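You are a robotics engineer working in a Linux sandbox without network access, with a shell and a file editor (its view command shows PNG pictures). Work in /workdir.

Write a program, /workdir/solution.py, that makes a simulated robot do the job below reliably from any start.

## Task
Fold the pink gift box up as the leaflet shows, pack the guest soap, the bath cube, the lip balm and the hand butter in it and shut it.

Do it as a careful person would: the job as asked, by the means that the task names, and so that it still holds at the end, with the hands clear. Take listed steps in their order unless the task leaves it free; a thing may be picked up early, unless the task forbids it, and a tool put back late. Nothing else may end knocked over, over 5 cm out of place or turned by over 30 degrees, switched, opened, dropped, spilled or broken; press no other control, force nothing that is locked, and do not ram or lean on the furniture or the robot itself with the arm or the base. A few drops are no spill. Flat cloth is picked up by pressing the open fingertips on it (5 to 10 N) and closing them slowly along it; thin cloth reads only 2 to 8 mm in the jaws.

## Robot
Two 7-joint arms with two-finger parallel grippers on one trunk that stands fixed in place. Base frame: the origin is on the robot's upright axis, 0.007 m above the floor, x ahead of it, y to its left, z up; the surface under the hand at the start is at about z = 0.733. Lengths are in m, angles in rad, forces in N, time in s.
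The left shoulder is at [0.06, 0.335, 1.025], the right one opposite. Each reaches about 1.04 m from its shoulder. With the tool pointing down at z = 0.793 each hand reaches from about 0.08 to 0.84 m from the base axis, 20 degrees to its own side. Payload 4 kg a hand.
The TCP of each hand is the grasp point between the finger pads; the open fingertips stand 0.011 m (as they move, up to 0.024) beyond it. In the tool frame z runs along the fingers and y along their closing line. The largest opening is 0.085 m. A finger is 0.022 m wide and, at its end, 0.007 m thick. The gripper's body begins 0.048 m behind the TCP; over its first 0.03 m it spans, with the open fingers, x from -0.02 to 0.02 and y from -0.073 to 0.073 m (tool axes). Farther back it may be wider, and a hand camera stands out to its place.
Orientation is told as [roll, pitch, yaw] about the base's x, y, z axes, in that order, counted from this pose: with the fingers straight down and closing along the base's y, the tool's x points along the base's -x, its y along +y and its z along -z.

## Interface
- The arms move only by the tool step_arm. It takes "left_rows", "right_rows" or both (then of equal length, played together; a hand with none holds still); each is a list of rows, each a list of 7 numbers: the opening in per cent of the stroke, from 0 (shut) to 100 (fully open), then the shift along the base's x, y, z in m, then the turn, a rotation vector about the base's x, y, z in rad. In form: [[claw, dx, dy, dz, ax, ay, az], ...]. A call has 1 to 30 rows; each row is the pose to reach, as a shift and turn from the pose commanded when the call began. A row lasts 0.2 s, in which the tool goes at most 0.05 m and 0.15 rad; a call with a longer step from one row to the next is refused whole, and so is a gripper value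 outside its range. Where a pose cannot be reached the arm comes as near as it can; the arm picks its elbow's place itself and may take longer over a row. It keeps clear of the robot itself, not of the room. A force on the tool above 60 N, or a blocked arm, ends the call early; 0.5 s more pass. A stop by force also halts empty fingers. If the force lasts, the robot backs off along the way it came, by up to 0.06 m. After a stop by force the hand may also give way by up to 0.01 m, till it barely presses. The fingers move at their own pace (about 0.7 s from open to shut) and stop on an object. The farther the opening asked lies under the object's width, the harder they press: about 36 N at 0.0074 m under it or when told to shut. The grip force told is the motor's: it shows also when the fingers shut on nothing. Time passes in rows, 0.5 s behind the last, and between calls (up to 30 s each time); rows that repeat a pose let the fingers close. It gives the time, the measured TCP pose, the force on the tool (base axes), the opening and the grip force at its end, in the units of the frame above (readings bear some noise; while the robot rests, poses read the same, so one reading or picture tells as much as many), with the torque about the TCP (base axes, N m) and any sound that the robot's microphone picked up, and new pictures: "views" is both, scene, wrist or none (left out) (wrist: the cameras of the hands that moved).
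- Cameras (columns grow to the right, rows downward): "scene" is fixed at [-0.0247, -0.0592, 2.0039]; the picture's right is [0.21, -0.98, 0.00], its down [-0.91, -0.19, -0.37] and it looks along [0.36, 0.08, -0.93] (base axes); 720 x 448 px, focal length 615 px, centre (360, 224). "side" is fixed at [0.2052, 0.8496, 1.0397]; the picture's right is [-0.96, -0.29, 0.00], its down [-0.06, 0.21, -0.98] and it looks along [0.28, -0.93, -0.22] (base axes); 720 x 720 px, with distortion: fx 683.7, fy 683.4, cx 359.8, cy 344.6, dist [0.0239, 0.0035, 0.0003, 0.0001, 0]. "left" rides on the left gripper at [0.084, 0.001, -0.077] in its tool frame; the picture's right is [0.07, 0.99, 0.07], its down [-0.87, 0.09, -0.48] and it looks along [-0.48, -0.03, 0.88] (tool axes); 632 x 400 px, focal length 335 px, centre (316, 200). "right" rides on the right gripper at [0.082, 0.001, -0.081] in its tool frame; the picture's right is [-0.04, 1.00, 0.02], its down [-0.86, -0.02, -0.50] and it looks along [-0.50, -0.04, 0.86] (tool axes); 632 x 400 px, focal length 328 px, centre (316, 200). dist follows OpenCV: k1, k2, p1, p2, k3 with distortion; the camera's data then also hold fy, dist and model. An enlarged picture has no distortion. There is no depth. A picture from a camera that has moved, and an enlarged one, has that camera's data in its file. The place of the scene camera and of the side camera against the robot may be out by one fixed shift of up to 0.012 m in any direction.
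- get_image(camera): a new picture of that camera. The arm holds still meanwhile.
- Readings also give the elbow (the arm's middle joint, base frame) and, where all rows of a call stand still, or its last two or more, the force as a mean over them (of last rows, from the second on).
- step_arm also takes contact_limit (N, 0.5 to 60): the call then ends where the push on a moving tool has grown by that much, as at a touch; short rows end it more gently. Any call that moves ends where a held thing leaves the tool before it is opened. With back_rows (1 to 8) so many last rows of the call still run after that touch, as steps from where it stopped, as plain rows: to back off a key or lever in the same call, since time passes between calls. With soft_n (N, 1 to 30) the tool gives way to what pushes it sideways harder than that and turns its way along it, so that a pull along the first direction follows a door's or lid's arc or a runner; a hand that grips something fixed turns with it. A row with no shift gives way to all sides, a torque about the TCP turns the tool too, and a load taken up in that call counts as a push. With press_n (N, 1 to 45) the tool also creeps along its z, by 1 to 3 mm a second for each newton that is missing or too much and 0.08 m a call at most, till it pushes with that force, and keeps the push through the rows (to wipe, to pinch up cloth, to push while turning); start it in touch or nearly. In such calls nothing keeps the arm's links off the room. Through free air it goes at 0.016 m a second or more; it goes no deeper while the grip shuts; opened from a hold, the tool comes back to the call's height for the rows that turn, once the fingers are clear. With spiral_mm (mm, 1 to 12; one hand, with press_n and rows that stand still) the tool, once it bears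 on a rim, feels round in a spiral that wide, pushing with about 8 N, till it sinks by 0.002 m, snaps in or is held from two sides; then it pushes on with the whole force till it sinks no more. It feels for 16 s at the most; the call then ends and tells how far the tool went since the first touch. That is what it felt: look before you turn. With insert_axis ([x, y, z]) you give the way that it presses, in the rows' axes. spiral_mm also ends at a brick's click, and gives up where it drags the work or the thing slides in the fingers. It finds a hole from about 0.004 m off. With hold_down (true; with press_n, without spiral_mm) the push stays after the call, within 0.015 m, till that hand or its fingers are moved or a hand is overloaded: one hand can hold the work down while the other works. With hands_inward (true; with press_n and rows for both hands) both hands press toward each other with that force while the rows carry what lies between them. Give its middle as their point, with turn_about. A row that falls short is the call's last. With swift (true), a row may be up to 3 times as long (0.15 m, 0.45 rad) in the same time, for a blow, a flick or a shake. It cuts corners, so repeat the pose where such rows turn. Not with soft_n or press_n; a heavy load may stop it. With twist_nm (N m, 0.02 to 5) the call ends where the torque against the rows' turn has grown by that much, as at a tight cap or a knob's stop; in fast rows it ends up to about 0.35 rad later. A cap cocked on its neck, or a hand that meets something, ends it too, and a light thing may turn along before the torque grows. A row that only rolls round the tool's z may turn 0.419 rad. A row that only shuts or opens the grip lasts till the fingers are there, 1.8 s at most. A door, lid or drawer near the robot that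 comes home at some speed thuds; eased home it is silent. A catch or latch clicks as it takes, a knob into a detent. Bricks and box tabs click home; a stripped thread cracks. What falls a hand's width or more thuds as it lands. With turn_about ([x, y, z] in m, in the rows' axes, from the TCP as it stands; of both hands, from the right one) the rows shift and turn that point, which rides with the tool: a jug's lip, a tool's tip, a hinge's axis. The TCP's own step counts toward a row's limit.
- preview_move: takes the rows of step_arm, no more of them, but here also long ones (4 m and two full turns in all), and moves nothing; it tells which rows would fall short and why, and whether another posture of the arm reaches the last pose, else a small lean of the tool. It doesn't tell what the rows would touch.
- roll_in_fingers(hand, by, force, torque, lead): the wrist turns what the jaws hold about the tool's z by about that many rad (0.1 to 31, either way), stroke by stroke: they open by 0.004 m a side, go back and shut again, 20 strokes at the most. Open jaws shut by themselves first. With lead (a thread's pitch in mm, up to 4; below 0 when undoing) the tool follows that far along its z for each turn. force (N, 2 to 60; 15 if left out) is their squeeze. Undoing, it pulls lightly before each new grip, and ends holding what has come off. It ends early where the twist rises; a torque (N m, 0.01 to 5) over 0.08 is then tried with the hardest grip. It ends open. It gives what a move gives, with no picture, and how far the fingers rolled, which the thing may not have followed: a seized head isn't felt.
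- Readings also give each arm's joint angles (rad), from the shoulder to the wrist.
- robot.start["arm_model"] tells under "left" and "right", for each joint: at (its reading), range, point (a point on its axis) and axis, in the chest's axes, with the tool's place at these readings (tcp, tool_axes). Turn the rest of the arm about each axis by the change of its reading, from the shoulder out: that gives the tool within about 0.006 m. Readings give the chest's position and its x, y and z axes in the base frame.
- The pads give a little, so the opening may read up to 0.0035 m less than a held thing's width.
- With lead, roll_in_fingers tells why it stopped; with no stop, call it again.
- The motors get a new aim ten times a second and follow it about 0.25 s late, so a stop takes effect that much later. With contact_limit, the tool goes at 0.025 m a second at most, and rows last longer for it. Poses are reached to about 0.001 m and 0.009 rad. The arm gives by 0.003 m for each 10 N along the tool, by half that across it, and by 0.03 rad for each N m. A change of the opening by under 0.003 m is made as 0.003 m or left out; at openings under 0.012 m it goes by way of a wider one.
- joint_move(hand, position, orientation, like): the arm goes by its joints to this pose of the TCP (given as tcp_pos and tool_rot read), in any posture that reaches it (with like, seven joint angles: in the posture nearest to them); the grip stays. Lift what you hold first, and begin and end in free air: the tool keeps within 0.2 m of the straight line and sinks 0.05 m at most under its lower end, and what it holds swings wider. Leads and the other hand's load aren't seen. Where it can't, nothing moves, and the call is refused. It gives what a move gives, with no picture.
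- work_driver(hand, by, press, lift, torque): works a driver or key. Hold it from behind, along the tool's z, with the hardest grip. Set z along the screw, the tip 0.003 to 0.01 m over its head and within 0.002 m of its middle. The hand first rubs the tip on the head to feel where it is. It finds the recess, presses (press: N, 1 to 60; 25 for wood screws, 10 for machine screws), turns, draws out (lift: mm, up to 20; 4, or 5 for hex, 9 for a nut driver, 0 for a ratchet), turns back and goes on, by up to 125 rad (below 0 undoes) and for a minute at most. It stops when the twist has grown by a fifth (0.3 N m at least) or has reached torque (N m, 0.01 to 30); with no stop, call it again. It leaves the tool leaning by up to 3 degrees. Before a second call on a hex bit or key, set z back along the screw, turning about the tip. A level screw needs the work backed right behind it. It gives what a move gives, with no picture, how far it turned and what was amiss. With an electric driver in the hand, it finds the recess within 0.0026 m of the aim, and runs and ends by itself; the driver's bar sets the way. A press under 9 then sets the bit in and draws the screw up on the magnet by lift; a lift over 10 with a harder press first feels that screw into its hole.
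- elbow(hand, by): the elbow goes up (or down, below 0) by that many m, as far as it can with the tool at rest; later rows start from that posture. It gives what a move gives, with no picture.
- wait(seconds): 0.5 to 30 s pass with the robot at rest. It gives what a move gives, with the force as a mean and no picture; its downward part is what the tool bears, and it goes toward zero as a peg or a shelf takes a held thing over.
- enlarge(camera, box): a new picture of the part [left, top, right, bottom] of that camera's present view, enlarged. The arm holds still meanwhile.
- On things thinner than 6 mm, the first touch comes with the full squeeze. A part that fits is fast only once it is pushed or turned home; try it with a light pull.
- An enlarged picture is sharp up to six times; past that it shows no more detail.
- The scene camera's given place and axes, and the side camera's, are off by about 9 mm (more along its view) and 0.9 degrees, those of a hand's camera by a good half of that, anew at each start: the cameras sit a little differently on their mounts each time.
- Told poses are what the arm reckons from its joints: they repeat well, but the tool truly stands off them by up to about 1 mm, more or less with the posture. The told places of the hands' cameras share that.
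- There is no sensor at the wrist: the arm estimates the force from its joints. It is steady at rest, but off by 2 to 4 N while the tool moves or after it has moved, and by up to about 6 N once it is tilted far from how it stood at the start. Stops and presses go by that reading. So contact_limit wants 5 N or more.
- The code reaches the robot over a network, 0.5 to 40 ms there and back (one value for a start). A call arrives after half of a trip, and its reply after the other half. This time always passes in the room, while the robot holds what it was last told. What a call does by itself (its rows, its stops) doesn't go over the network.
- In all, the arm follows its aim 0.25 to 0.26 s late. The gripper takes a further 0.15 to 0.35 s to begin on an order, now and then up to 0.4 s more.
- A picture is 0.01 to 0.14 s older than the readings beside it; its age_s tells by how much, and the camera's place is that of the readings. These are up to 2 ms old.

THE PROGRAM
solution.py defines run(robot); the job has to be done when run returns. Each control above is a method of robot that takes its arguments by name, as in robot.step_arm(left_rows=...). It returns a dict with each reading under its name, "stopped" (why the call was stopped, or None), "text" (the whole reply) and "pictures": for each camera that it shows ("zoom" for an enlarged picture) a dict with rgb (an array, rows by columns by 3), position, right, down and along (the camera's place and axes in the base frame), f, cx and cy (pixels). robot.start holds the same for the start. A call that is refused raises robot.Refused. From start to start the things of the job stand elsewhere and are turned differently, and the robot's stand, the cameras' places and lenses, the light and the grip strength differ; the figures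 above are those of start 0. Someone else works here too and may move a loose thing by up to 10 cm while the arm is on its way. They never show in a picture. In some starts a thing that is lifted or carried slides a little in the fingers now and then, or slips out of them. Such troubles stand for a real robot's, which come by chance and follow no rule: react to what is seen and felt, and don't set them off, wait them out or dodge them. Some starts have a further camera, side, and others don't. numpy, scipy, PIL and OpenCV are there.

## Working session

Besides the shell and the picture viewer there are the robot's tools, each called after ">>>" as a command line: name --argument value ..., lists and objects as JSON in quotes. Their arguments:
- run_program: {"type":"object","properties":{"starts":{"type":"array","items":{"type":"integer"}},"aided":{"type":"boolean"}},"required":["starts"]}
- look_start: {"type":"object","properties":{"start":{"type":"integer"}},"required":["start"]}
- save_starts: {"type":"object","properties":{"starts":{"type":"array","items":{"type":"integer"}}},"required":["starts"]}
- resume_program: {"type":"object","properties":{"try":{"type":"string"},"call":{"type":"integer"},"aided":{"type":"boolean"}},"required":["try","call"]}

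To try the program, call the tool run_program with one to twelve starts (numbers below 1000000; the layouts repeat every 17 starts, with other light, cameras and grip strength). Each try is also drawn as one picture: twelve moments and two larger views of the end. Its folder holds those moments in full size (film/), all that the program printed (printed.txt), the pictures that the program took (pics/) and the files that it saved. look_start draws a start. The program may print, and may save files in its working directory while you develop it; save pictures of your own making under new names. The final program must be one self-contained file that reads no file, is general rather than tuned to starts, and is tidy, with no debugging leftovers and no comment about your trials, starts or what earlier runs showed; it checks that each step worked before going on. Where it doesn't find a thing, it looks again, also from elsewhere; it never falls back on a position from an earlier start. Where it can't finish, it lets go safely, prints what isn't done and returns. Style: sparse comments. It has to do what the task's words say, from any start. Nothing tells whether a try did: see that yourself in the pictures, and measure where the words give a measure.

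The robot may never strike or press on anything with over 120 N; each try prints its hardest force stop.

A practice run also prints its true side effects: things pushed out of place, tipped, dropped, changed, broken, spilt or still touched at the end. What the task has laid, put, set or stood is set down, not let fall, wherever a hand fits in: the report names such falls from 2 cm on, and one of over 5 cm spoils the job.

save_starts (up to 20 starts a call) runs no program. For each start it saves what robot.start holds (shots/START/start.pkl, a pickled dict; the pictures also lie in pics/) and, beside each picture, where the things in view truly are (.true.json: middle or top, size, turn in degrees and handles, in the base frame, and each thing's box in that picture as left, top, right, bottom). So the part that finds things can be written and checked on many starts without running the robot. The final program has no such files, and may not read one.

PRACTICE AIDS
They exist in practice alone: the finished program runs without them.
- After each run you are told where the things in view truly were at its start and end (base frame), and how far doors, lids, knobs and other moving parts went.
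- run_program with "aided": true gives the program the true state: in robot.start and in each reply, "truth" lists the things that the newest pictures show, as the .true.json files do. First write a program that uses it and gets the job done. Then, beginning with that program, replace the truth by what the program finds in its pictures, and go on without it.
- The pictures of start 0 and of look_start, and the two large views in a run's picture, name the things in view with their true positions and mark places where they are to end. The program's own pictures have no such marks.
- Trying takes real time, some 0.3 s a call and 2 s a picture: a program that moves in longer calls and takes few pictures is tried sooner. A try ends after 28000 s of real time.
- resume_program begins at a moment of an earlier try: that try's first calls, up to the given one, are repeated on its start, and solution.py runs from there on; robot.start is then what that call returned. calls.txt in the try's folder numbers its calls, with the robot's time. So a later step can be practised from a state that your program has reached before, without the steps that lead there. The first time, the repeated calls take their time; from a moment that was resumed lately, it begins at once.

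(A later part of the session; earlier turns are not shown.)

```bash
cd /workdir/dev && cat b_eyes.py
```

```text
TAB_SLOTS = [np.add([(-2, -11), (-2, 11), (2, 11), (2, -11)], (x, y)) for x in (-83.7, 83.7) for y in (-28.6, 28.6)]


def draw_blank():
    """Which panel lies where on the flat blank, in cells of half a mm from (-220, -120)."""
    cells = np.full((800, 880), -1, np.int32)
    for i, (*_, outline) in enumerate(PANELS.values()):
        cv2.fillPoly(cells, [np.int32(np.add(outline, (220, 120)) * 2)], i)
    return cv2.fillPoly(cells, np.int32(np.add(TAB_SLOTS, (220, 120)) * 2), -1)


BLANK = draw_blank()


def panel_at(places):
    column, row = np.moveaxis(np.clip((places + (220, 120)) * 2, 0, (879, 799)).astype(int), -1, 0)
    return BLANK[row, column]


def make_marks():
    """Points round all panels and slots: their panel, place and outward direction, and which are on cuts or slots."""
    loops = [(i, outline, False) for i, (*_, outline) in enumerate(PANELS.values())]
    loops += [(0, outline, True) for outline in TAB_SLOTS]
    marks = []
    for panel, loop, slot in loops:
        for a, b in zip(np.array(loop), np.roll(loop, -1, 0)):
            length = np.linalg.norm(b - a)
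            out = vec(b[1] - a[1], a[0] - b[0]) / length
            for place in np.linspace(a, b, 2 * int(np.ceil(length / 7)) + 1)[1::2]:
                cut = panel_at(place + out) < 0
                marks.append((panel, (*(place if cut else place + out), 0), (*out, 0), cut, slot))
    return SimpleNamespace(**dict(zip(('panel', 'place', 'out', 'cut', 'slot'), map(np.array, zip(*marks)))))


MARKS = make_marks()


def panel_frames(box):
    """For each panel, the 4x4 matrix from the middle layer of the flat blank to the base frame."""
    frames = {'table': np.eye(4)}
    frames['table'][:3] = np.c_[rot(z=box['yaw']), (box['x'], box['y'], box['z'] + CARD / 2)]
    for name, (parent, point, axis, _) in PANELS.items():
        turn, point = rot(*vec(*axis) * box[name]), vec(*point, 0)
        frames[name] = frames[parent] @ np.vstack([np.c_[turn, point - turn @ point], (0, 0, 0, 1)])
    return np.array([frames[name] for name in PANELS])


def carried(frames, points):
    return np.einsum('nij,nj->ni', frames[:, :3, :3], points) + frames[:, :3, 3]


def first_hit(frames, eye, points):
    """How far behind each point the line of sight first meets the card."""
    start = np.einsum('kji,kj->ki', frames[:, :3, :3], eye - frames[:, :3, 3])[:, None]
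    distance = np.linalg.norm(points - eye, axis=1)
    way = (points - eye) / distance[:, None] @ frames[:, :3, :3]
    run = (vec(-1.4, 1.4)[:, None, None] - start[..., 2]) / (way[..., 2] + 1e-12)
    hit = panel_at(start[..., :2] + run[..., None] * way[..., :2]) == np.arange(len(frames))[:, None]
    return np.where(hit & (run > 0), run, np.inf).min((0, 1)) - distance


class View:
    """A picture with its camera, corrected by `trim`, and the balls that stand for the hands in it."""

    def __init__(self, camera, picture, trim, balls):
        self.camera, self.picture, self.balls = camera, picture, balls
        self.rgb = cv2.GaussianBlur(np.float32(picture['rgb']), (0, 0), .7)
        red, green, blue = cv2.split(self.rgb)
        self.pink = red - green - np.maximum(0, green - blue) + np.maximum(0, self.rgb.min(2) - 230)
        self.middle = vec(picture['cx'], picture['cy']) - .5
        self.mount(trim)

    def mount(self, trim):
        axes = np.array([self.picture[k] for k in ('right', 'down', 'along')])
        self.eye = 1000 * vec(*self.picture['position']) + trim[:3] @ axes
        self.axes = rot(*trim[3:6]) @ axes
        self.focal = self.picture['f'] * (1 + trim[6] / 100)

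    def project(self, points):
        seen = (points - self.eye) @ self.axes.T
        return self.middle + self.focal * seen[..., :2] / np.maximum(seen[..., 2:], 1)

    def sight(self, pixels):
        return (pixels - self.middle) / self.focal @ self.axes[:2] + self.axes[2]

    def shows(self, points):
        """Whether the points lie in the picture, with no hand in front of them."""
        pixels = self.project(points)
        way, to_ball = points - self.eye, self.balls[:, :3] - self.eye
        along, square = way @ to_ball.T, (way ** 2).sum(1)[:, None]
        part = np.clip(along / square, 0, 1)
        clear = (to_ball ** 2).sum(1) - 2 * part * along + part ** 2 * square > self.balls[:, 3] ** 2
        return clear.all(1) & (pixels > 4).all(1) & (pixels < vec(*self.pink.shape[::-1]) - 5).all(1)

    def sample(self, image, pixels, border=cv2.BORDER_CONSTANT):
        return cv2.remap(image, np.float32(pixels), None, cv2.INTER_LINEAR, borderMode=border)

    def edges(self, frames, panels=None):
        """The marks at which this view should show pink giving way to the table or to a cut edge."""
        chosen = np.isin(MARKS.panel, [i for i, name in enumerate(PANELS) if panels is None or name in panels])
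        own = frames[MARKS.panel]
        facing = np.einsum('ni,ni->n', own[:, :3, 2], self.eye - own[:, :3, 3])
        local = MARKS.place + np.outer(np.sign(facing), (0, 0, CARD / 2))
        i = np.flatnonzero(chosen & (abs(facing) > 2) & self.shows(carried(own, local)))
        own, local, out = own[i], local[i], MARKS.out[i]
        points = carried(own, local)
        pixels = self.project(points)
        normal = (self.project(carried(own, local + np.cross(out, (0, 0, 1)))) - pixels)[:, ::-1] * (1, -1)
        normal /= np.linalg.norm(normal, axis=1)[:, None] + 1e-9
        slope = ((self.project(carried(own, local + out)) - pixels) * normal).sum(1)
        normal *= np.sign(slope)[:, None]
        rim = ((self.project(carried(own, local * (1, 1, -1))) - pixels) * normal).sum(1).clip(0) * MARKS.cut[i]
        scale = self.focal / ((points - self.eye) @ self.axes[2])
        across = normal @ self.axes[:2] / scale[:, None]

        def hit(outward):
            return first_hit(frames, self.eye, points + across * np.reshape(outward, (-1, 1)))

        bare = np.isinf(hit(rim + .7 + .5 * scale)) & np.isinf(hit(rim + 3.5))
        striped = (MARKS.slot[i] | (rim > 2)) & (hit(2) > 1) & (abs(slope) > .15)
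        keep = (hit(0) > -2) & np.isfinite(hit(-2.5 - scale * ~MARKS.cut[i])) & (bare | striped)
        found = dict(panel=MARKS.panel[i], local=local, points=points, pixels=pixels, normal=normal, scale=scale)
        return SimpleNamespace(**{key: value[keep] for key, value in found.items()})

    def cover(self, frames):
        """How much more pink than table lies within the box's silhouette."""
        rows, columns = np.mgrid[6:self.pink.shape[0]:12, 6:self.pink.shape[1]:12].reshape(2, -1)
        inside = np.isfinite(first_hit(frames, self.eye, self.eye + self.sight(np.c_[columns, rows])))
        return np.clip(self.pink[rows, columns] / 20, -1, 1) @ inside

    def misses(self, edges, reach):
        """How many pixels outward of each edge the pink truly ends; infinite if not within `reach` mm."""
        if not len(edges.scale):
            return np.zeros(0)
        limit = np.minimum(1.5 + reach * edges.scale, 45)
        steps = np.arange(-int(limit.max()) - 2, int(limit.max()) + 3)
        line = self.sample(self.pink, edges.pixels[:, None] + steps[:, None] * edges.normal[:, None], cv2.BORDER_REPLICATE)
        inside, outside, drop = line[:, :-4], line[:, 4:], line[:, :-2] - line[:, 2:]
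        before, here, after = drop[:, :-2], drop[:, 1:-1], drop[:, 2:]
        ends = (here >= before) & (here > after) & (inside - outside > 12) & (outside < .5 * inside) & (inside > -8)
        miss = steps[2:-2] + (after - before) / np.maximum(2 * (2 * here - before - after), 1e-6)
        miss = np.where(ends & (abs(miss) < limit[:, None]), miss, np.inf)
        return miss[np.arange(len(miss)), abs(miss).argmin(1)]


def with_children(names):
    names = set(names)
    for name, (parent, *_) in PANELS.items():
        if parent in names:
            names.add(name)
    return names


def agreement(views, box, reach):
    """How many of the box's edge points are seen where they should be, and how many there are."""
    frames = panel_frames(box)
    misses = np.concatenate([view.misses(view.edges(frames), reach) for view in views])
    return np.isfinite(misses).sum(), len(misses)


def fit_box(views, box, leeway, panels=None, reaches=(16, 12, 8, 5, 3, 2), trims=None):
    """Fits the values named in `leeway`, and the cameras' `trims` if given, to the edges in the views."""
    box, trims = dict(box), trims or {}
    spread = np.r_[list(leeway.values()), [4, 4, 5, .5, .5, .5, 1] * len(trims)]
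    total = np.concatenate([np.zeros(len(leeway)), *trims.values()])
    for reach in reaches:
        frames = panel_frames(box)
        nudged = [panel_frames({**box, name: box[name] + .1}) for name in leeway]
        rows, misses, noise, width = [], [], [], []
        for view in views:
            edges = view.edges(frames, panels)
            miss = view.misses(edges, reach)
            moved = [view.project(carried(other[edges.panel], edges.local)) for other in nudged]
            for camera, trim in trims.items():
                for nudge in np.eye(7) * .1 * (camera == view.camera):
                    view.mount(trims[view.camera] + nudge)
                    moved.append(view.project(edges.points))
            found = np.isfinite(miss)
            rows.append(10 * ((np.array(moved) - edges.pixels) * edges.normal).sum(2).T[found])
            misses.append(miss[found])
            noise.append(2 * np.hypot(1, edges.scale[found]))
            width.append(.5 + reach / 4 * edges.scale[found])
        rows, misses, noise, width = map(np.concatenate, (rows, misses, noise, width))
        change = np.zeros(len(total))
        for _ in range(4):
            weighted = rows.T / (noise ** 2 * (1 + ((misses - rows @ change) / width) ** 2))
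            change = np.linalg.solve(weighted @ rows + np.diag(spread ** -2.), weighted @ misses - total / spread ** 2)
        total += change
        for name, by in zip(leeway, change):
            box[name] += by
        for trim, by in zip(trims.values(), change[len(leeway):].reshape(-1, 7)):
            trim += by
        for view in views if trims else ():
            view.mount(trims[view.camera])
    return box


def match(views, box):
    seen, count = agreement(views, box, 1.5)
    return seen / (count + 10)


def likeness(views, box):
    seen, count = agreement(views, box, 2.)
    return seen - .4 * count + .4 * sum(view.cover(panel_frames(box)) for view in views)


def scan_crease(views, box, name):
    """The angle of this crease that the views bear out best, with a leaning to the expected one."""
    angles = {'floor': span(0, 40, 2), 'back wall': span(0, 120, 2), 'lid': span(-21, 96, 3)}.get(name, span(-52, 140, 4))
    return max(angles, key=lambda a: likeness(views, {**box, name: a}) - .05 * abs(a - box[name]))


def track_box(views, box, folded):
    """Follows the box from where it was last seen; `folded` holds the creases that moved and their likely angles."""
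    box = {**box, **folded}
    pose = {'x': 8, 'y': 8, 'yaw': 3}
    box = fit_box(views, box, pose, set(PANELS) - with_children(folded))
    for name in PANELS:
        if name in folded:
            box[name] = scan_crease(views, box, name)
    angles = {name: 8 if name in folded else 3 for name in PANELS if name != 'floor' or name in folded}
    return fit_box(views, box, {**pose, **angles}, reaches=(8, 5, 3, 2, 2))


def search_box(views, box, reach, turn):
    """The place and yaw, out of a wide range, at which most of the card falls on pink."""
    cell, margin, size = 8, 36, 2 * (reach // 8) + 1
    steps = cell * (np.arange(size + 2 * margin) - size // 2 - margin)
    origin = vec(box['x'], box['y'], box['z'] + CARD / 2)
    grid = origin + np.stack(np.meshgrid(steps, steps, cell * np.arange(29), indexing='ij'), -1)
    pink = sum(view.sample(np.clip(view.pink / 12, -1, 1), view.project(grid).reshape(len(steps), -1, 2))
               for view in views).reshape(grid.shape[:3])
    found = []
    for yaw in box['yaw'] + span(-turn, turn, 4):
        points = carried(panel_frames({**box, 'yaw': yaw})[MARKS.panel], MARKS.place - 5 * MARKS.out)[::3]
        cells = np.rint((points - origin) / cell + (margin, margin, 0)).astype(int).clip(0)
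        score = sum(pink[i:i + size, j:j + size, k] for i, j, k in cells)
        x, y = origin[:2] + steps[margin + np.array(np.unravel_index(score.argmax(), score.shape))]
        found.append((score.max(), x, y, yaw))
    return {**box, **dict(zip(('x', 'y', 'yaw'), max(found)[1:]))}


def free_table(views, box):
    """A function that tells how far places lie within the free part of the table; outside it is below 0."""
    corner, cell = vec(0, -500), 4
    grid = np.dstack([corner + cell * np.dstack(np.mgrid[:240, :350]), np.full((240, 350), box['z'])])
    under_blank = panel_at(((grid - (box['x'], box['y'], 0)) @ rot(z=box['yaw']))[..., :2]) >= 0
    free = cv2.dilate(np.uint8(under_blank), np.ones((3, 3), np.uint8))
    for view in views:
        edges = view.edges(panel_frames(box))
        if len(edges.scale) > 30:
            red, _, blue = cv2.split(view.rgb)
            tint = (blue - red) / (blue + red + 20)
            table = np.median(view.sample(tint, [edges.pixels + 15 * edges.normal * edges.scale[:, None]]))
            shown = view.shows(grid.reshape(-1, 3)).reshape(free.shape)
            free |= shown & (view.sample(tint, view.project(grid)) > .7 * table - .025)
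    for operation, size in ((cv2.MORPH_CLOSE, 3), (cv2.MORPH_OPEN, 15)):
        free = cv2.morphologyEx(free, operation, np.ones((size, size), np.uint8))
    room = cell * (cv2.distanceTransform(free, cv2.DIST_L2, 5) - cv2.distanceTransform(1 - free, cv2.DIST_L2, 5))
    return lambda places: room[tuple(np.clip(np.rint((places - corner) / cell), 0, (239, 349)).astype(int).T)]


def spot_gifts(view, name, table):
    """The footprints of whatever has this gift's colour and about its size, the nearest in hue first."""
    gift = GIFTS[name]
    hue, saturation, value = cv2.split(cv2.cvtColor(view.rgb / 255, cv2.COLOR_RGB2HSV))
    least = np.interp(hue, (10, 22), (.8, gift.saturation))
    mask = np.uint8((abs(hue - gift.hue) < gift.hue_range) & (saturation > least) & (saturation * value > .04))
    mask = cv2.morphologyEx(cv2.medianBlur(mask, 3), cv2.MORPH_CLOSE, np.ones((5, 5), np.uint8))
    found = []
    for contour in cv2.findContours(mask, cv2.RETR_EXTERNAL, cv2.CHAIN_APPROX_NONE)[0]:
        hull = cv2.convexHull(contour)[:, 0]
        rays = view.sight(hull)
        if cv2.contourArea(hull) < 30 or rays[:, 2].max() > -.2:
            continue
        layers = [np.float32(view.eye[:2] + rays[:, :2] * (table + z - view.eye[2]) / rays[:, 2:])
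                  for z in gift.colour_heights]
        area, outline = cv2.intersectConvexConvex(*layers)
        if .3 < area / gift.area < 1.8:
            place, (a, b), angle = cv2.minAreaRect(outline)
            own = cv2.fillConvexPoly(np.zeros_like(mask), hull, 1) & mask
            found.append(SimpleNamespace(place=vec(*place), length=max(a, b), width=min(a, b), yaw=angle + 90 * (a > b),
                                         is_round=area < .87 * a * b, off_hue=abs(np.median(hue[own > 0]) - gift.hue)))
    return sorted(found, key=lambda spot: spot.off_hue)


def hand_balls(aim, whole):
    """Rows of x, y, z and radius that cover the fingers, and with `whole` also the hand and forearm."""
    tip, half = tip_offset(aim[6]), aim[6] / 2
    balls = [(0, s * (half + y), tip - z, r) for s in (-1, 1)
             for y, z, r in ((4, 8, 15), (8, 25, 18), (14, 45, 24), (24, 70, 28))]
    if whole:
        balls += [(0, 0, -90, 48), (0, 0, -150, 55), (0, 0, -220, 55), (0, 0, -290, 60), (75, 0, -100, 45)]
    place, axes = tool_pose(aim)
    return np.array([(*(place + axes @ ball[:3]), ball[3]) for ball in balls])
```

```bash
cd /workdir/dev && sed -n 1,420p c_job.py
```

```text
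class Job:
    def __init__(self, robot):
        self.robot = robot
        self.arms = Arms(robot)
        self.trims = {camera: np.zeros(7) for camera in CAMERAS}
        self.box = {'x': 450., 'y': 150., 'z': 740., 'yaw': -90., **dict.fromkeys(PANELS, 0.)}
        self.pincher = None

    @property
    def origin(self):
        return vec(self.box['x'], self.box['y'], self.box['z'])

    def at(self, hand, x, y, z, out=0., back=0., spin=0., gap=0., point=(0, 0, 0), box=None):
        """The aim that puts `point` (from the fingertips, hand upright) at a place in the box frame.

        x and the lean `out` count toward the hand's own side; `spin` turns its camera inward.
        """
        s, box = SIDE[hand], box or self.box
        tip = vec(s * x, y, z) - rot(-back, s * out) @ (vec(*point) * (s, 1, 1))
        frame = rot(z=box['yaw'])
        lean = frame @ vec(s * out, back, 0)
        return np.r_[frame @ tip + (box['x'], box['y'], box['z']), lean[:2], box['yaw'] + 90 - s * spin, gap]

    def shifted(self, hand, x=0., y=0., z=0., gap=None):
        aim = self.arms.aim[hand].copy()
        aim[:3] += rot(z=self.box['yaw']) @ vec(SIDE[hand] * x, y, z)
        if gap is not None:
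            aim[6] = gap
        return aim

    def in_box_frame(self, point):
        return (point - self.origin) @ rot(z=self.box['yaw'])

    def tip(self, hand):
        return self.in_box_frame(self.arms.measured(hand)[:3])

    def go(self, hand, *aims, **options):
        self.both(**{hand: aims}, **options)

    def both(self, **options):
        ways = {h: options.pop(h) for h in SIDE if h in options}
        stop = self.arms.move(ways, **options)
        check(not stop, f'an arm was stopped: {stop}')

    def hover(self, hand, *aims, **options):
        """Goes to a last aim that lies in free air, and makes up for any shortfall on the way."""
        self.go(hand, *aims, hold=1, **options)
        if np.linalg.norm((self.arms.measured(hand) - aims[-1])[:6]) > 1.5:
            self.arms.aim[hand] = self.arms.measured(hand)
            self.go(hand, aims[-1], **options)

    def lookout(self, hand, box=None):
        return self.at(hand, 170, -10, 175, 42, 0, 90, 60, box=box)

    def stand_back(self, hand, *way):
        self.hover(hand, *way, self.lookout(hand))

    def press(self, hand, x, y, force, out=35, back=0, step=10):
        self.go(hand, self.at(hand, x, y, CARD + 2.5 - .42 * force, out, back), step=step)

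    def touch(self, hand, aim):
        """Lowers the hand toward the aim till it meets something; gives the height of its fingertips."""
        stop = self.arms.move({hand: aim}, step=2.5, contact_limit=6)
        check('force' in (stop or ''), 'the table was not felt where the cameras show it')
        return self.arms.measured(hand)[2]

    def let_go(self):
        """Opens what is gripped, and draws both hands out and away from the box."""
        self.pincher = None
        for hand in sorted(SIDE, key=self.arms.grips):
            aim = self.arms.measured(hand)
            if aim[2] < self.box['z'] + 165 or SIDE[hand] * self.tip(hand)[0] < 140:
                if self.arms.grips(hand):
                    aim[6] = min(85, self.arms.gap(hand) + 18)
                    self.arms.move({hand: aim}, hold=3)
                out = raised(aim, 4) - np.r_[80 * tool_pose(aim)[1][:, 2], 0, 0, 0, 0]
                way = [raised(aim, 4), out, raised(out, max(0, self.box['z'] + 150 - out[2]))]
                self.arms.move({hand: way}, step=25)
                self.arms.move({hand: self.shifted(hand, x=max(0, 170 - SIDE[hand] * self.tip(hand)[0]))})
                self.arms.move({hand: self.lookout(hand, self.squared())})

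    def attempt(self, step, *arguments, creases=(), tries=3):
        """Does the step; after a failure lets go, looks how the `creases` stand and does it again."""
        for _ in range(tries - 1):
            try:
                return step(*arguments)
            except Failed:
                self.let_go()
                self.look({name: self.box[name] for name in creases})
        return step(*arguments)

    def views(self, *cameras):
        self.arms.wait(.5)
        aims = {h: self.arms.measured(h, np.r_[self.arms.aim[h][:6], self.arms.gap(h)]) for h in SIDE}
        return [View(camera, self.robot.get_image(camera=camera)['pictures'][camera], self.trims[camera],
                     np.vstack([hand_balls(aims[h], h != camera) for h in SIDE])) for camera in cameras]

    def look(self, folded=None):
        """Finds the box anew, with the creases in `folded` near the angles given; tells how far it has moved."""
        folded, before = folded or {}, self.box
        views = self.views(*SIDE)
        box = track_box(views, before, folded)
        if match(views, box) < .7:
            views += self.views('scene')
            guesses = [search_box(views, {**before, **folded}, *scope) for scope in ((16, 0), (144, 40))]
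            found = [box] + [track_box(views, guess, folded) for guess in guesses]
            box = max(found, key=lambda other: likeness(views, other))
        check(match(views, box) > .45, 'the box does not look as it should')
        self.box = box
        return np.hypot(box['x'] - before['x'], box['y'] - before['y']) + 2 * abs(box['yaw'] - before['yaw'])

    def squared(self):
        return {**self.box, 'yaw': np.clip(self.box['yaw'], -102, -82)}

    def park(self, middle):
        """Takes the hands to both sides of this y, where their cameras overlook the table."""
        aims = {h: vec(410, middle - 300 * s, 1000, 0, -45 * s, -90 * s, 85) for h, s in SIDE.items()}
        for hand in sorted(SIDE, key=lambda h: SIDE[h] * (aims[h][1] - self.arms.aim[h][1])):
            if self.arms.reading[hand + '_joint angles'][6] < 0:
                self.arms.unwind(hand, aims[hand])
            else:
                self.go(hand, aims[hand])

    def sight_blank(self):
        """Searches all the table for the flat blank; gives the views if it is found."""
        views = self.views(*CAMERAS)
        trims = {camera: trim.copy() for camera, trim in self.trims.items()}
        box = fit_box(views, search_box(views, {**self.box, 'yaw': -90}, 360, 180),
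                      {'x': 20, 'y': 20, 'z': 6, 'yaw': 5}, reaches=(25, 16, 10, 6, 4, 2), trims=trims)
        if match(views, box) < .65:
            return []
        self.box, self.trims = box, trims
        return views

    def find_blank(self):
        for middle in (170, 20, 270):
            self.park(middle)
            views = self.sight_blank()
            if views:
                self.both(**{h: self.lookout(h, self.squared()) for h in SIDE})
                return views + self.sight_blank()
        raise Failed('the flat box was not found')

    def place_blank(self):
        """Slides the blank to where both arms reach it well and nothing is in their way."""
        room = free_table(self.find_blank(), self.box)
        outline = np.vstack([MARKS.place[MARKS.cut][::2, :2], HAND_ROOM])

        def bother(box):
            space = room(outline @ rot(z=-box['yaw'])[:2, :2] + (box['x'], box['y'])).min()
            ease = min(reach_margin(aim[0], self.at(*aim, box=box)) for aim in HARDEST_AIMS) if space > -20 else -50
            return (3 * max(0, 16 - space) + max(0, 25 - ease) + .1 * max(0, box['y'] - 200)
                    + .4 * abs(box['yaw'] + 92) + max(0, abs(box['yaw'] + 92) - 8) - .3 * min(space, 30))

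        near = [{**self.box, 'x': self.box['x'] + x, 'y': self.box['y'] + y, 'yaw': yaw}
                for x, y, yaw in product(span(-72, 72, 6), span(-72, 72, 12), span(-100, -84, 4))]
        goal = min(near, key=lambda box: bother(box) + .03 * np.hypot(box['x'] - self.box['x'], box['y'] - self.box['y']))
        for _ in range(3):
            self.attempt(self.drag_blank, goal)
            if bother(self.box) < bother(goal) + 12:
                break
        check(abs(self.box['yaw'] - goal['yaw']) < 20, 'the flat box could not be turned square')

    def drag_ways(self, goal):
        ways = {}
        for h, s in SIDE.items():
            way = ways[h] = np.array([self.at(h, 120, 0, CARD, spin=60, box={
                key: self.box[key] + share * (goal[key] - self.box[key])
                for key, share in (('x', min(1, 2 * part)), ('y', min(1, 2 * part)), ('z', 0), ('yaw', part))})
                for part in np.linspace(0, 1.12, 7)])
            way[:, 3:5] = max(product(range(-20, 31, 10), -s * vec(5, 15, 25, 35)), key=lambda lean: min(
                60, *[reach_margin(h, np.r_[aim[:3], lean, aim[5:]]) for aim in way]) - np.hypot(lean[0], lean[1] + s * 15))
            way[:, 2] += [abs(tool_pose(aim)[1][2, :2]) @ (11, 6.5) for aim in way]
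        return ways

    def drag_blank(self, goal):
        """Slides the flat blank with a fingertip of each hand, and so feels the table's height."""
        for _ in range(3):
            self.both(**{h: raised(way[0], 60) for h, way in self.drag_ways(goal).items()})
            before = self.origin
            self.sight_blank()
            if np.linalg.norm(self.origin - before) < 25:
                break
        ways = self.drag_ways(goal)
        self.both(**{h: raised(ways[h][0], 18) for h in SIDE}, step=25)
        felt = {h: self.touch(h, raised(ways[h][0], -22)) - ways[h][0, 2] for h in SIDE}
        check(abs(felt['left'] - felt['right']) < 3, 'the hands felt the table at different heights')
        self.box['z'] += np.mean(list(felt.values()))
        self.both(**{h: raised(ways[h], felt[h] - 9) for h in SIDE}, step=12)
        self.box = {**goal, 'z': self.box['z']}
        self.both(**{h: [raised(ways[h][-1], 50), self.lookout(h)] for h in SIDE})
        views = self.views(*CAMERAS)
        self.box = fit_box(views, search_box(views, self.box, 120, 60), {'x': 20, 'y': 20, 'yaw': 5}, trims=self.trims)

    def trim_cameras(self):
        """Finds how the cameras sit on their mounts, from views of the flat blank with the hands turned three ways."""
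        views = self.views(*CAMERAS)
        for hand in SIDE:
            for y, spin in ((-10, 0), (110, 180)):
                aims = [self.at(hand, 70, y, 140, out, 0, spin, 60) for out in (10, 20, 30, 40)]
                self.arms.move({hand: max(aims, key=lambda aim: min(40, reach_margin(hand, aim)))})
                views += self.views(hand)
            self.stand_back(hand)
        trims = {camera: trim.copy() for camera, trim in self.trims.items()}
        box = fit_box(views, {**self.box, **dict.fromkeys(PANELS, 0.)}, {'x': 20, 'y': 20, 'yaw': 5}, trims=trims)
        check(match(views, box) > .75, 'the views of the flat box do not agree')
        self.box, self.trims = box, trims

    def front_edge(self, angle, bite, above=0.):
        """The right hand's aim with the inner edge of a pad against the blank's front edge."""
        y, z = polar(165.4 - bite, angle)
        return self.at('right', 30, 54 - y, z + above - .3, 0, -7, 90, 30, point=(0, -15, 0))

    def feel_table(self):
        self.go('right', self.front_edge(0, -9, 10), step=25)
        return self.touch('right', self.front_edge(0, -9, -12)) - self.origin[2] - 2.6

    def break_back_crease(self):
        """Lifts the front half by its edge, so that it stays a little off the table."""
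        self.both(left=self.at('left', 0, 84, 40, 35, 8), right=self.front_edge(0, -9, 50))
        check(self.look() < 12, 'the box was moved')
        table = self.feel_table()
        self.go('left', self.at('left', 0, 84, 12, 35, 8), step=20)
        self.press('left', 0, 84, 22, back=8)
        self.go('right', self.front_edge(0, -8, table), self.front_edge(0, 10, table), step=5)
        self.go('right', *[self.front_edge(a, 10, table) for a in (1, 3, *span(6, 46, 5))], step=15)
        self.arms.wait(2.5)
        self.go('right', *[self.front_edge(a, b) for a, b in ((38, 10), (30, 9), (24, 6), (22, -14))], step=15)
        self.hover('right', self.at('right', 30, -125, 70, self.off_trunk(), -15, 180))
        self.look({'floor': 16})
        check(self.box['floor'] > 9, 'its front half did not come off the table')

    def off_trunk(self):
        """How far the right hand leans out before the box, so that its arm clears the robot's trunk."""
        return np.interp(self.box['y'], (170, 330), (0, 25))

    def behind_wall(self, end, angle, radius, x, out, lean):
        """The right hand's aim with its fingertips on the outside of the front (end -1) or back (1) wall."""
        y, z = vec(54, 1.5) + polar(radius, angle) + polar(finger_standoff(end, angle + lean), angle - 90)
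        return self.at('right', x, end * y, z, out, end * lean, 90 if end > 0 else 180)

    def overfold_wall(self, end, x, out, lean, goal):
        """Presses a wall that lies at 128 degrees on to `goal` and lets its crease set."""
        angle = 128.
        for _ in range(20):
            force = np.linalg.norm(self.arms.force('right'))
            y, z = polar(np.clip(min(.9 * (goal - angle), .6 * (30 - force)), 0, 12), angle + 88)
            self.go('right', self.shifted('right', y=end * y, z=z), step=6)
            y, z = self.tip('right')[1:] * (end, 1) - (54, 1.5)
            radius = np.hypot(y, z)
            angle = np.degrees(np.arctan2(z, y) + np.arcsin(finger_standoff(end, goal + lean) / radius))
            if angle > goal - 1:
                break
        self.go('right', self.behind_wall(end, goal + 5, radius, x, out, lean))
        self.arms.wait(7)

    def lift_front_wall(self):
        """Presses the floor down again while the front wall rests on a fingertip, and lifts that on."""
        def under(angle, bite):
            y, z = polar(57.4 - bite, angle)
            return self.at('right', 30, -54 - y, z, self.off_trunk(), -22, 180, point=(0, 11, 12))

        self.go('right', under(26, -22), under(25, 8), step=15)
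        self.go('left', self.at('left', 0, 84, 45, 35), self.at('left', 30, 15, 40, 35), step=25)
        self.press('left', 30, 15, 28, step=6)
        self.go('right', *[under(a, np.interp(a, (25, 50), (10, 6))) for a in span(25, 60, 8)], step=8)
        self.box['floor'] = 0.
        self.look({'front wall': 54, 'back wall': 15})
        check(self.box['front wall'] > 35, 'the front wall slid off the finger')

    def raise_front_wall(self):
        self.break_back_crease()
        self.lift_front_wall()
        out = self.off_trunk()
        arc = [self.behind_wall(-1, a, 46, 30, out, 22) for a in span(65, 128, 10)]
        self.go('right', *arc, step=10)
        self.overfold_wall(-1, 30, out, 22, 147)
        self.go('right', *arc[:2:-1], self.at('right', 30, -88, 52, out, -18, 180), step=10)
        self.stand_back('right', self.shifted('right', z=60))
        self.pin_left_side()
        self.box.update({hand + ' front ear': -12. for hand in SIDE})
        self.look({'front wall': 86})
        check(self.box['front wall'] > 70, 'the front wall does not stay up')

    def pin_left_side(self):
        self.go('left', self.shifted('left', z=30), self.at('left', 138, 0, 20, 42))
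        self.press('left', 138, 0, 32, 42)

    def raise_back_wall(self):
        def flap(angle, x=52):
            return self.behind_wall(1, angle, 184, x, 55, 0)

        if self.tip('left')[2] > 20:
            self.pin_left_side()
        self.go('right', flap(32, 105), flap(8, 105))
        rise = [flap(a) for a in span(8, 130, 7)]
        slide = [self.behind_wall(1, a, r, 0, 26, 18) for a, r in ((130, 184), (127, 100), (126, 45))]
        self.go('right', *rise, step=24)
        self.go('right', *slide, step=20)
        self.overfold_wall(1, 0, 26, 18, 150)
        self.go('right', *slide[::-1], step=15)
        self.go('right', *rise[:7:-1], step=24)
        self.stand_back('right', self.shifted('right', x=120))
        self.stand_back('left', self.shifted('left', z=80))
        self.box.update({hand + ' back ear': -20. for hand in SIDE})
        self.look({'back wall': 88})
        check(self.box['back wall'] > 75, 'the back wall does not stay up')

    def pinch_front_wall(self, hand, z=22):
        """Has this hand hold the box by its front wall, in place of the other."""
        if self.pincher == hand:
            return
        self.let_front_wall_go()
        y = -54 - 35 / np.tan(np.radians(self.box['front wall']))
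        self.hover(hand, self.at(hand, 75, y, 85, 28, 0, 90, 30))
        check(self.look() < 10, 'the box was moved')
        self.go(hand, self.at(hand, 40, y, z, 28, 0, 90, 30), step=20)
        self.go(hand, self.at(hand, 40, -54, z, 28, 0, 90, 0), hold=4)
        self.go(hand, self.shifted(hand, z=-2))
        check(self.arms.grips(hand), 'the front wall is not between the fingers')
        self.pincher, self.box['front wall'] = hand, 90.
        self.look()

    def let_front_wall_go(self):
        hand, self.pincher = self.pincher, None
        if hand:
            self.go(hand, self.shifted(hand, z=3, gap=30), hold=3)
            self.stand_back(hand, self.at(hand, 70, -54, 85, 28, 0, 90, 30), self.at(hand, 130, -54, 130, 35, 0, 90, 30))
            self.look()

    def fold_front_ear(self, hand):
        arc = [self.at(hand, *(vec(87.5, -54) + polar(40, a)), 22, 8, np.interp(a, (-65, 30), (10, 0)))
               for a in span(-65, 140, 15)]
        self.go(hand, self.at(hand, 130, -80, 100, 8, 10), raised(arc[0], 50))
        self.go(hand, *arc, step=15)
        self.arms.wait(6)
        self.go(hand, *arc[:7:-1], step=15)
        self.go(hand, self.shifted(hand, x=15, z=60))

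    def fold_back_ear(self, hand):
        push = [self.at(hand, *(vec(87.5, 55) + polar(42, -a)), np.interp(a, (0, 50), (18, 22)), 52, 5,
                        point=(-6.5, -11, 0)) for a in span(-70, 50, 15)]
        self.go(hand, self.at(hand, 175, 30, 50, 48), self.at(hand, 162, 114, 34, 52, 5), push[0])
        self.go(hand, *push, self.at(hand, 110, 21, 17, 48, -8), step=15)
        arc = [self.at(hand, *(vec(87.5, 54) + polar(38, -a)), 16, out, -14)
               for a, out in ((70, 40), (90, 25), (110, 15), (130, 10), (143, 10))]
        self.go(hand, *arc, step=12)
        self.arms.wait(6)
        self.go(hand, *arc[::-1], self.at(hand, 120, 15, 16, 40, -14), step=15)
        self.stand_back(hand, self.at(hand, 190, 0, 60, 40))

    def fold_ears(self, hand):
        ears = {hand + ' front ear': self.fold_front_ear, hand + ' back ear': self.fold_back_ear}
        self.pinch_front_wall(OTHER[hand])
        for ear, fold in ears.items():
            if self.box[ear] < 70:
                fold(hand)
        self.stand_back(hand)
        self.look({'back wall': 80, **dict.fromkeys(ears, 92)})
        check(min(self.box[ear] for ear in ears) > 70, f'the {hand} ears do not stay folded')

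    def right_back_wall(self, hand):
        """Stands the back wall upright again with the tuck flap between the open fingers."""
        def fork(y, x=52):
            return self.at(hand, x, y, 184, 55, 0, 90, 80)

        self.pinch_front_wall(OTHER[hand])
        now = self.on_lid(0, 0, 22)[0]
        self.go(hand, fork(now, 150), fork(now, 100))
        self.go(hand, fork(now), fork(-12), step=20)
        self.arms.wait(3)
        self.go(hand, fork(20), step=8)
        self.go(hand, fork(80), fork(90), fork(94), fork(97), step=25)
        self.stand_back(hand, fork(75), fork(75, 150))
        self.look({'back wall': 88})
        check(80 < self.box['back wall'] < 100, 'the back wall does not stand upright')

    def finger(self, hand, place, out, gap):
        """The aim that puts the back of the inner finger at this x and z."""
        return self.at(hand, place[0], -6, place[1], out, 0, 0, gap, point=(-gap / 2 - 8, 0, 0))

    def sweep(self, hand, start, end, gap):
        return [self.finger(hand, WALL_FOOT + polar(101, a), 42, gap) for a in span(start, end, 8)]

    def lift_side(self, hand):
        """Gets a finger under the side panel; while that lies flat, the other hand tips the box up."""
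        holder = OTHER[hand]
        if self.box[hand + ' outer wall'] < 25:
            self.pinch_front_wall(holder)
            grip = self.arms.aim[holder].copy()
            self.both(**{hand: [self.finger(hand, (232, 75), 42, 0), self.finger(hand, (226, 25), 42, 0)],
                         holder: [grip, self.at(holder, 40, -54, 35, 37, 0, 90)]})
            self.go(hand, self.finger(hand, (194, 25), 42, 0), step=15)
            self.go(holder, grip)
        else:
            self.go(hand, self.finger(hand, (225, 130), 35, 0), self.finger(hand, (220, 30), 42, 0))
        self.go(hand, *self.sweep(hand, 15, 45, 0), step=15)
        self.box.update({hand + ' wall top': 6., hand + ' inner wall': 6.})
        self.look({hand + ' outer wall': 42})
        check(self.box[hand + ' outer wall'] > 25, f'the finger did not get under the {hand} side')

    def crease_side(self, hand):
        self.lift_side(hand)
        self.go(hand, *self.sweep(hand, 45, 93, 0), *self.sweep(hand, 85, 30, 0), step=15)
        self.stand_back(hand, self.finger(hand, (220, 70), 35, 0), self.finger(hand, (220, 130), 35, 0))
        self.box.update({hand + ' wall top': 1., hand + ' inner wall': 1.})
        self.look({hand + ' outer wall': 38})

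    def jaws(self, hand, z, gap, out):
        """The aim with the outer pad against the side wall."""
        return self.at(hand, 93, -6, z + 37, out, gap=gap, point=(gap / 2, 0, 37))

    def roll_side(self, hand):
        """Rolls the side over the ears and draws its inner wall up to the slots."""
        self.lift_side(hand)
        self.go(hand, *self.sweep(hand, 45, 88, 32), step=15)
        over = ((105, 41, 36), (120, 39, 30), (140, 37, 24), (160, 34, 16), (184, 32, 10))
        self.go(hand, *[self.finger(hand, vec(87, 59.4) + polar(r, a), out, 34) for a, r, out in over], step=10)
```

```bash
cd /workdir/dev && sed -n 421,710p c_job.py
```

```text
        self.arms.wait(6)
        self.go(hand, self.finger(hand, (54, 40), 3, 34), self.finger(hand, (54, 26), 0, 34),
                self.jaws(hand, 14, 37, -8), step=7)
        self.arms.clicks = 0
        for gap, out in ((30, -6.5), (24, -4.5), (18, -2), (13, 0)):
            self.go(hand, self.jaws(hand, 15, gap, out), hold=2)
        self.seat_tabs(hand)
        self.box.update({f'{hand} {name}': 90. for name in (*SIDE_CREASES, 'front ear', 'back ear')})
        check(self.arms.clicks >= 2, f'the {hand} tabs did not click into their slots')

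    def seat_tabs(self, hand):
        for gap, out in ((9, 0), (5, -2), (0, -3)):
            self.go(hand, self.jaws(hand, 14, gap, out), hold=5)
            self.go(hand, self.jaws(hand, 7, gap, out), step=3)
            if self.arms.clicks >= 2:
                break
        self.go(hand, self.at(hand, 87, -6, 12, gap=30), hold=3)
        self.go(hand, self.at(hand, 87, -6, 75, gap=30))
        self.go(hand, self.at(hand, 87, -6, 73, 15, point=(5, 0, 0)), hold=2)
        self.go(hand, self.at(hand, 87, -6, 52, 15, point=(5, 0, 0)), step=5)

    def hold_box(self, hand):
        """Lays the fingers on top of a finished side, clear of the lid's way."""
        self.go(hand, self.at(hand, 120, -15, 110, 70, 0, 90), self.at(hand, 87.5, -15, 80, 80, 0, 90), hold=1)
        self.go(hand, self.at(hand, 87.5, -15, 59.5, 80, 0, 90), step=4)
        self.look()

    def lock_right_side(self):
        self.pinch_front_wall('left')
        self.roll_side('right')

    def lock_left_side(self):
        self.let_front_wall_go()
        if self.tip('right')[2] > 80:
            self.pinch_front_wall('right')
        self.roll_side('left')

    def fold(self):
        self.place_blank()
        self.attempt(self.trim_cameras)
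        self.attempt(self.raise_front_wall, creases=('floor', 'front wall', 'back wall'))
        self.attempt(self.raise_back_wall, creases=('back wall',))
        for hand in ('right', 'left'):
            self.attempt(self.fold_ears, hand, creases=('back wall', hand + ' front ear', hand + ' back ear'))
        self.attempt(self.right_back_wall, 'left', creases=('back wall',))
        self.attempt(self.crease_side, 'left', creases=('left outer wall',))
        self.attempt(self.lock_right_side, creases=['right ' + name for name in SIDE_CREASES])
        self.attempt(self.lock_left_side, creases=['left ' + name for name in SIDE_CREASES])
        self.let_front_wall_go()
        self.both(**{h: [self.shifted(h, z=50), self.lookout(h)] for h in SIDE})
        self.look({hand + ' outer wall': 90 for hand in SIDE})
        check(min(self.box[hand + ' outer wall'] for hand in SIDE) > 80, 'a side has sprung open')

    def overlook(self, place):
        """Takes the right hand's camera straight over this place on the table."""
        leans = [(lean, yaw) for lean in (29, 20, 10) for yaw in (-90, -60, -120)]
        aims = [np.r_[vec(*place, self.box['z'] + 230) - rot(z=yaw) @ rot(y=lean) @ vec(-84, 0, 91),
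                      polar(lean, yaw), yaw, 85] for lean, yaw in leans]
        aim = max(aims, key=lambda other: min(25, reach_margin('right', other)))
        now = self.arms.aim['right']
        self.arms.move({'right': [raised(now, max(0, aim[2] - 50 - now[2])), aim]})

    def loose(self, name, view):
        """Where the view shows this gift outside the box, the likeliest place first."""
        return [spot for spot in spot_gifts(view, name, self.box['z'])
                if (spot.is_round == GIFTS[name].is_round or spot.off_hue < 9) and not self.inside(spot)
                and 180 < spot.place[0] < 760 and np.linalg.norm(spot.place - self.origin[:2]) < 620]

    def inside(self, spot):
        return (abs(self.in_box_frame(vec(*spot.place, 0))[:2]) < (82, 52)).all()

    def find_gift(self, name):
        """Looks down on the gift, first where the tray stands and then elsewhere; gives its footprint and the view."""
        for x, y in ((350, 0), (230, -30), (330, 120), (470, 0)):
            place = self.at('right', x, y, 0)[:2]
            for _ in range(3):
                self.overlook(place)
                view, = self.views('right')
                spots = self.loose(name, view)
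                if spots and np.linalg.norm(spots[0].place - view.eye[:2]) < 50:
                    return spots[0], view
                spots = spots or self.loose(name, *self.views('scene'))
                if not spots or self.in_box_frame(vec(*spots[0].place, 0))[0] < 100:
                    break
                place = spots[0].place
        raise Failed(f'the {name} was not found')

    def grips_for(self, name, spot, view):
        """The aims at which the gift can be gripped, those with most room for the fingers and the arm first."""
        others = [other for kind in GIFTS for other in spot_gifts(view, kind, self.box['z'])
                  if np.linalg.norm(other.place - spot.place) > 20]
        period = 15 if GIFTS[name].is_round else 90 if spot.length < 1.25 * spot.width else 180

        def ease(aim):
            fingers = [spot.place + polar(s * (aim[6] / 2 + 4), aim[5] + 90) for s in (-1, 1)]
            room = [np.linalg.norm(finger - other.place) - other.length / 2 - 10 for finger in fingers for other in others]
            return min([12, *room]) + min(25, reach_margin('right', aim)) - .03 * abs(aim[5] + 80)

        aims = [np.r_[spot.place, self.box['z'] + 12.5, polar(-14, yaw), yaw, min(85, spot.length + 17)]
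                for yaw in np.arange((spot.yaw + 200) % period - 200, 30, period)]
        return sorted(aims, key=ease, reverse=True)

    def pick(self, name):
        last, knocks = np.inf, 0
        for _ in range(6):
            spot, view = self.find_gift(name)
            grips = self.grips_for(name, spot, view)
            grip = grips[knocks * max(1, len(grips) // 3) % len(grips)]
            self.hover('right', raised(grip, 120), raised(grip, 45))
            places = [last] + [other.place for other in spot_gifts(*self.views('right'), name, self.box['z'])]
            last = spot.place
            if min(np.linalg.norm(place - spot.place) for place in places) > 6:
                continue
            self.go('right', raised(grip, 22), step=25)
            self.arms.move({'right': grip}, step=5, contact_limit=8)
            if self.arms.measured('right')[2] < grip[2] + 3:
                for squeeze in (3, 6, 9):
                    self.go('right', self.shifted('right', gap=spot.length - squeeze), hold=4)
                    if self.arms.reading['right_gripper_force'] > 14:
                        return
            knocks += 1
            self.go('right', self.shifted('right', z=3, gap=grip[6]), hold=3)
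        raise Failed(f'the {name} could not be gripped')

    def put(self, name):
        """Carries the gripped gift low over the side wall and sets it down at its place in the box."""
        x, y = GIFTS[name].place
        width, gap = self.arms.gap('right'), self.arms.aim['right'][6]

        def over_place(z):
            return self.at('right', x, y, CARD + 8 + .09 * width + z, -10 * np.sign(x), -14, 0, gap)

        beside = [self.at('right', x, -12, z, 0, -14, 0, gap) for x, z in ((160, 56), (135, 96))]
        self.hover('right', self.shifted('right', z=40), *beside, over_place(80), step=35, carrying=True)
        self.go('right', over_place(26), step=15, carrying=True)
        check(self.arms.grips('right'), f'the {name} slipped out of the fingers')
        self.arms.move({'right': over_place(0)}, step=4, contact_limit=8)
        self.go('right', self.shifted('right', gap=width + 7), hold=3)
        self.go('right', self.shifted('right', x=-4 * np.sign(x), y=-3, z=22), step=10)

    def packed(self, name):
        """Looks into the box, from two sides if need be, whether the gift lies in it."""
        for x, y in ((0, 0), (GIFTS[name].place[0], 15)):
            self.go('right', self.at('right', x, y, 110, 0, -14, 0, 60))
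            found = any(self.inside(spot) for view in self.views(*SIDE) for spot in spot_gifts(view, name, self.box['z']))
            if found:
                break
        self.stand_back('right', self.at('right', 120, -30, 150, 20, -14, 0, 60))
        self.look()
        return found

    def pack(self, name):
        for _ in range(4):
            try:
                self.pick(name)
                self.put(name)
            except Failed:
                self.set_down()
                self.let_go()
                self.look()
                self.go('right', self.at('right', 120, -30, 150, 20, -14, 0, 60))
            if self.packed(name):
                return
        raise Failed(f'the {name} did not get into the box')

    def set_down(self):
        """Lowers a gift that is still gripped till it rests on something."""
        if self.arms.grips('right') and self.arms.gap('right') > 12:
            self.arms.move({'right': self.shifted('right', z=8 - self.tip('right')[2])}, step=5, contact_limit=8)

    def on_lid(self, lid, flap, along, off=0.):
        """y and z of the place `along` the tuck flap from its crease and `off` its middle, outward."""
        turn = self.box['back wall'] + lid
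        hinge = vec(54, 1.5) + polar(58, self.box['back wall'])
        return hinge + polar(104.3, turn) + polar(along, turn + flap) + polar(off, turn + flap - 90)

    def slide_box(self):
        """Slides the packed box to where the right arm has room to tuck the lid in."""
        self.pinch_front_wall('left', 38)
        goal = {**self.box, 'x': 445., 'y': np.clip(110, self.box['y'] - 120, self.box['y']), 'yaw': -90.}
        self.go('left', self.shifted('left', z=2), *[self.at('left', 40, -54, z, 28, 0, 90, box=goal) for z in (38, 36)],
                step=12)
        self.box = goal
        self.look()

    def limber_right_arm(self):
        """Brings the arm back into its best posture, well away from the box."""
        away = self.at('right', 330, -10, 270, 45, 0, 90, 60, box=self.squared())
        self.arms.move({'right': away})
        with suppress(Failed):
            self.arms.unwind('right', away)
        self.stand_back('right')

    def fold_tuck_flap(self, goal=125):
        def grip(flap, gap, x=58):
            return self.at('right', x, *self.on_lid(2, flap, 36), 90, 0, 358 - self.box['back wall'] - flap, gap)

        self.pinch_front_wall('left', 38)
        now = self.box['tuck flap']
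        self.hover('right', self.at('right', 170, 20, 200, 55, 0, 230, 40), grip(now, 40, 150))
        self.go('right', grip(now, 40), step=25)
        self.go('right', grip(now, 6), hold=4)
        self.go('right', *[grip(a, 6) for a in span(now, goal, 8)])
        self.arms.wait(6)
        self.go('right', *[grip(a, 6) for a in span(goal, 68, 8)])
        self.go('right', grip(68, 20), hold=2)
        self.stand_back('right', grip(68, 20, 160))
        self.look({'tuck flap': 67})
        check(self.box['tuck flap'] > 45, 'the tuck flap does not stay folded')

    def fold_wing(self, hand, gap=12):
        def fork(angle):
            x, y = vec(79.5, 57) + polar(41, -angle)
            back = np.interp(angle, (30, 60, 90), (13, 6.5, 0))
            return self.at(hand, x, y, 110, 60, 0, 90, 56, point=(-11, -28 - back, 0))

        self.pinch_front_wall(OTHER[hand], 38)
        self.go(hand, self.at(hand, 160, 110, 130, 60, 0, 90, 56), fork(-20))
        self.go(hand, *[fork(a) for a in span(-20, 135, 12)], step=15)
        self.go(hand, self.at(hand, 50, 59, 110, 60, 0, 90, gap, point=(-11, gap / 2, 0)), hold=3, step=5)
        self.arms.wait(6)
        self.go(hand, fork(135), hold=2)
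        self.go(hand, fork(110), fork(85), self.at(hand, 150, 40, 130, 60, 0, 90, 56), step=15)
        self.stand_back(hand)
        self.look({hand + ' lid wing': 94})
        check(self.box[hand + ' lid wing'] > 82, f'the {hand} wing of the lid does not stay folded')

    def lower_lid(self):
        def behind(lid):
            off = finger_standoff(1, self.box['back wall'] + lid + 8)
            return self.at('right', 10, *self.on_lid(lid, 0, -20, off), 28, 8, 90, point=(11, 0, 0))

        self.go('right', self.at('right', 130, 100, 180, 35, 5, 90), behind(-12))
        self.go('right', *[behind(a) for a in (*span(-12, 54, 10), *span(46, 14, 8))], step=15)
        self.stand_back('right', self.shifted('right', z=40))
        self.look({'lid': 21})

    def on_corner(self, lid, flap, above=0.):
        """The right hand's aim with one fingertip on the lid and the other on the tuck flap."""
        front, rear = self.on_lid(lid, flap, 27, 1.5), self.on_lid(lid, 0, -22, 1.5)
        y, z = rear - front
        middle = (front + rear) / 2 + polar(above, 65 + lid)
        out = np.interp(lid, (31, 56), (30, 12))
        return self.at('right', -10, *middle, out, -np.degrees(np.arctan2(z, y)), 90, np.hypot(y, z), point=(8, 0, 0))

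    def tuck_lid_in(self, flap=113):
        lids = np.maximum((31, 45, 56), min(self.box['lid'] + 2, 60))
        self.hover('right', self.on_corner(lids[0], 45, 35) + vec(0, -60, 15, 0, 0, 0, 0), self.on_corner(lids[0], 45, 30))
        self.go('right', *map(self.on_corner, lids, (65, 90, flap)), step=5)
        self.go('right', *[self.on_corner(a, flap) for a in span(lids[-1], 71, 3)])
        self.go('right', self.on_corner(75, 80), self.on_corner(80, 30), step=3)
        self.go('right', self.on_corner(84, 0), self.on_corner(94, 0), step=3)
        self.arms.wait(8)
        self.go('right', self.on_corner(84, 0), step=2)
        self.stand_back('right', self.shifted('right', z=70))

    def close_lid(self):
        self.let_front_wall_go()
        self.limber_right_arm()
        self.hold_box('left')
        if self.box['lid'] < 15:
            self.lower_lid()
        self.tuck_lid_in()
        self.stand_back('left', self.shifted('left', x=5, z=30))
        self.box['tuck flap'] = 88.
        self.look({'lid': 90})
        check(self.box['lid'] > 80, 'the lid does not stay shut')

    def shut(self):
        self.attempt(self.slide_box)
        self.attempt(self.fold_tuck_flap, creases=('lid', 'tuck flap'))
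        for hand in ('right', 'left'):
            self.attempt(self.fold_wing, hand, creases=('lid', hand + ' lid wing'))
        self.attempt(self.close_lid, creases=('lid', 'tuck flap'))

    def run(self):
        steps = [('folding the box', self.fold), *[(f'packing the {name}', partial(self.pack, name)) for name in GIFTS],
                 ('shutting the box', self.shut)]
        for i, (_, step) in enumerate(steps):
            try:
                step()
            except Failed as trouble:
                with suppress(Failed):
                    self.set_down()
                    self.let_go()
                print(f'Not done: {", ".join(what for what, _ in steps[i:])} ({trouble}).')
                return
        print('The box is folded, packed and shut.')
```

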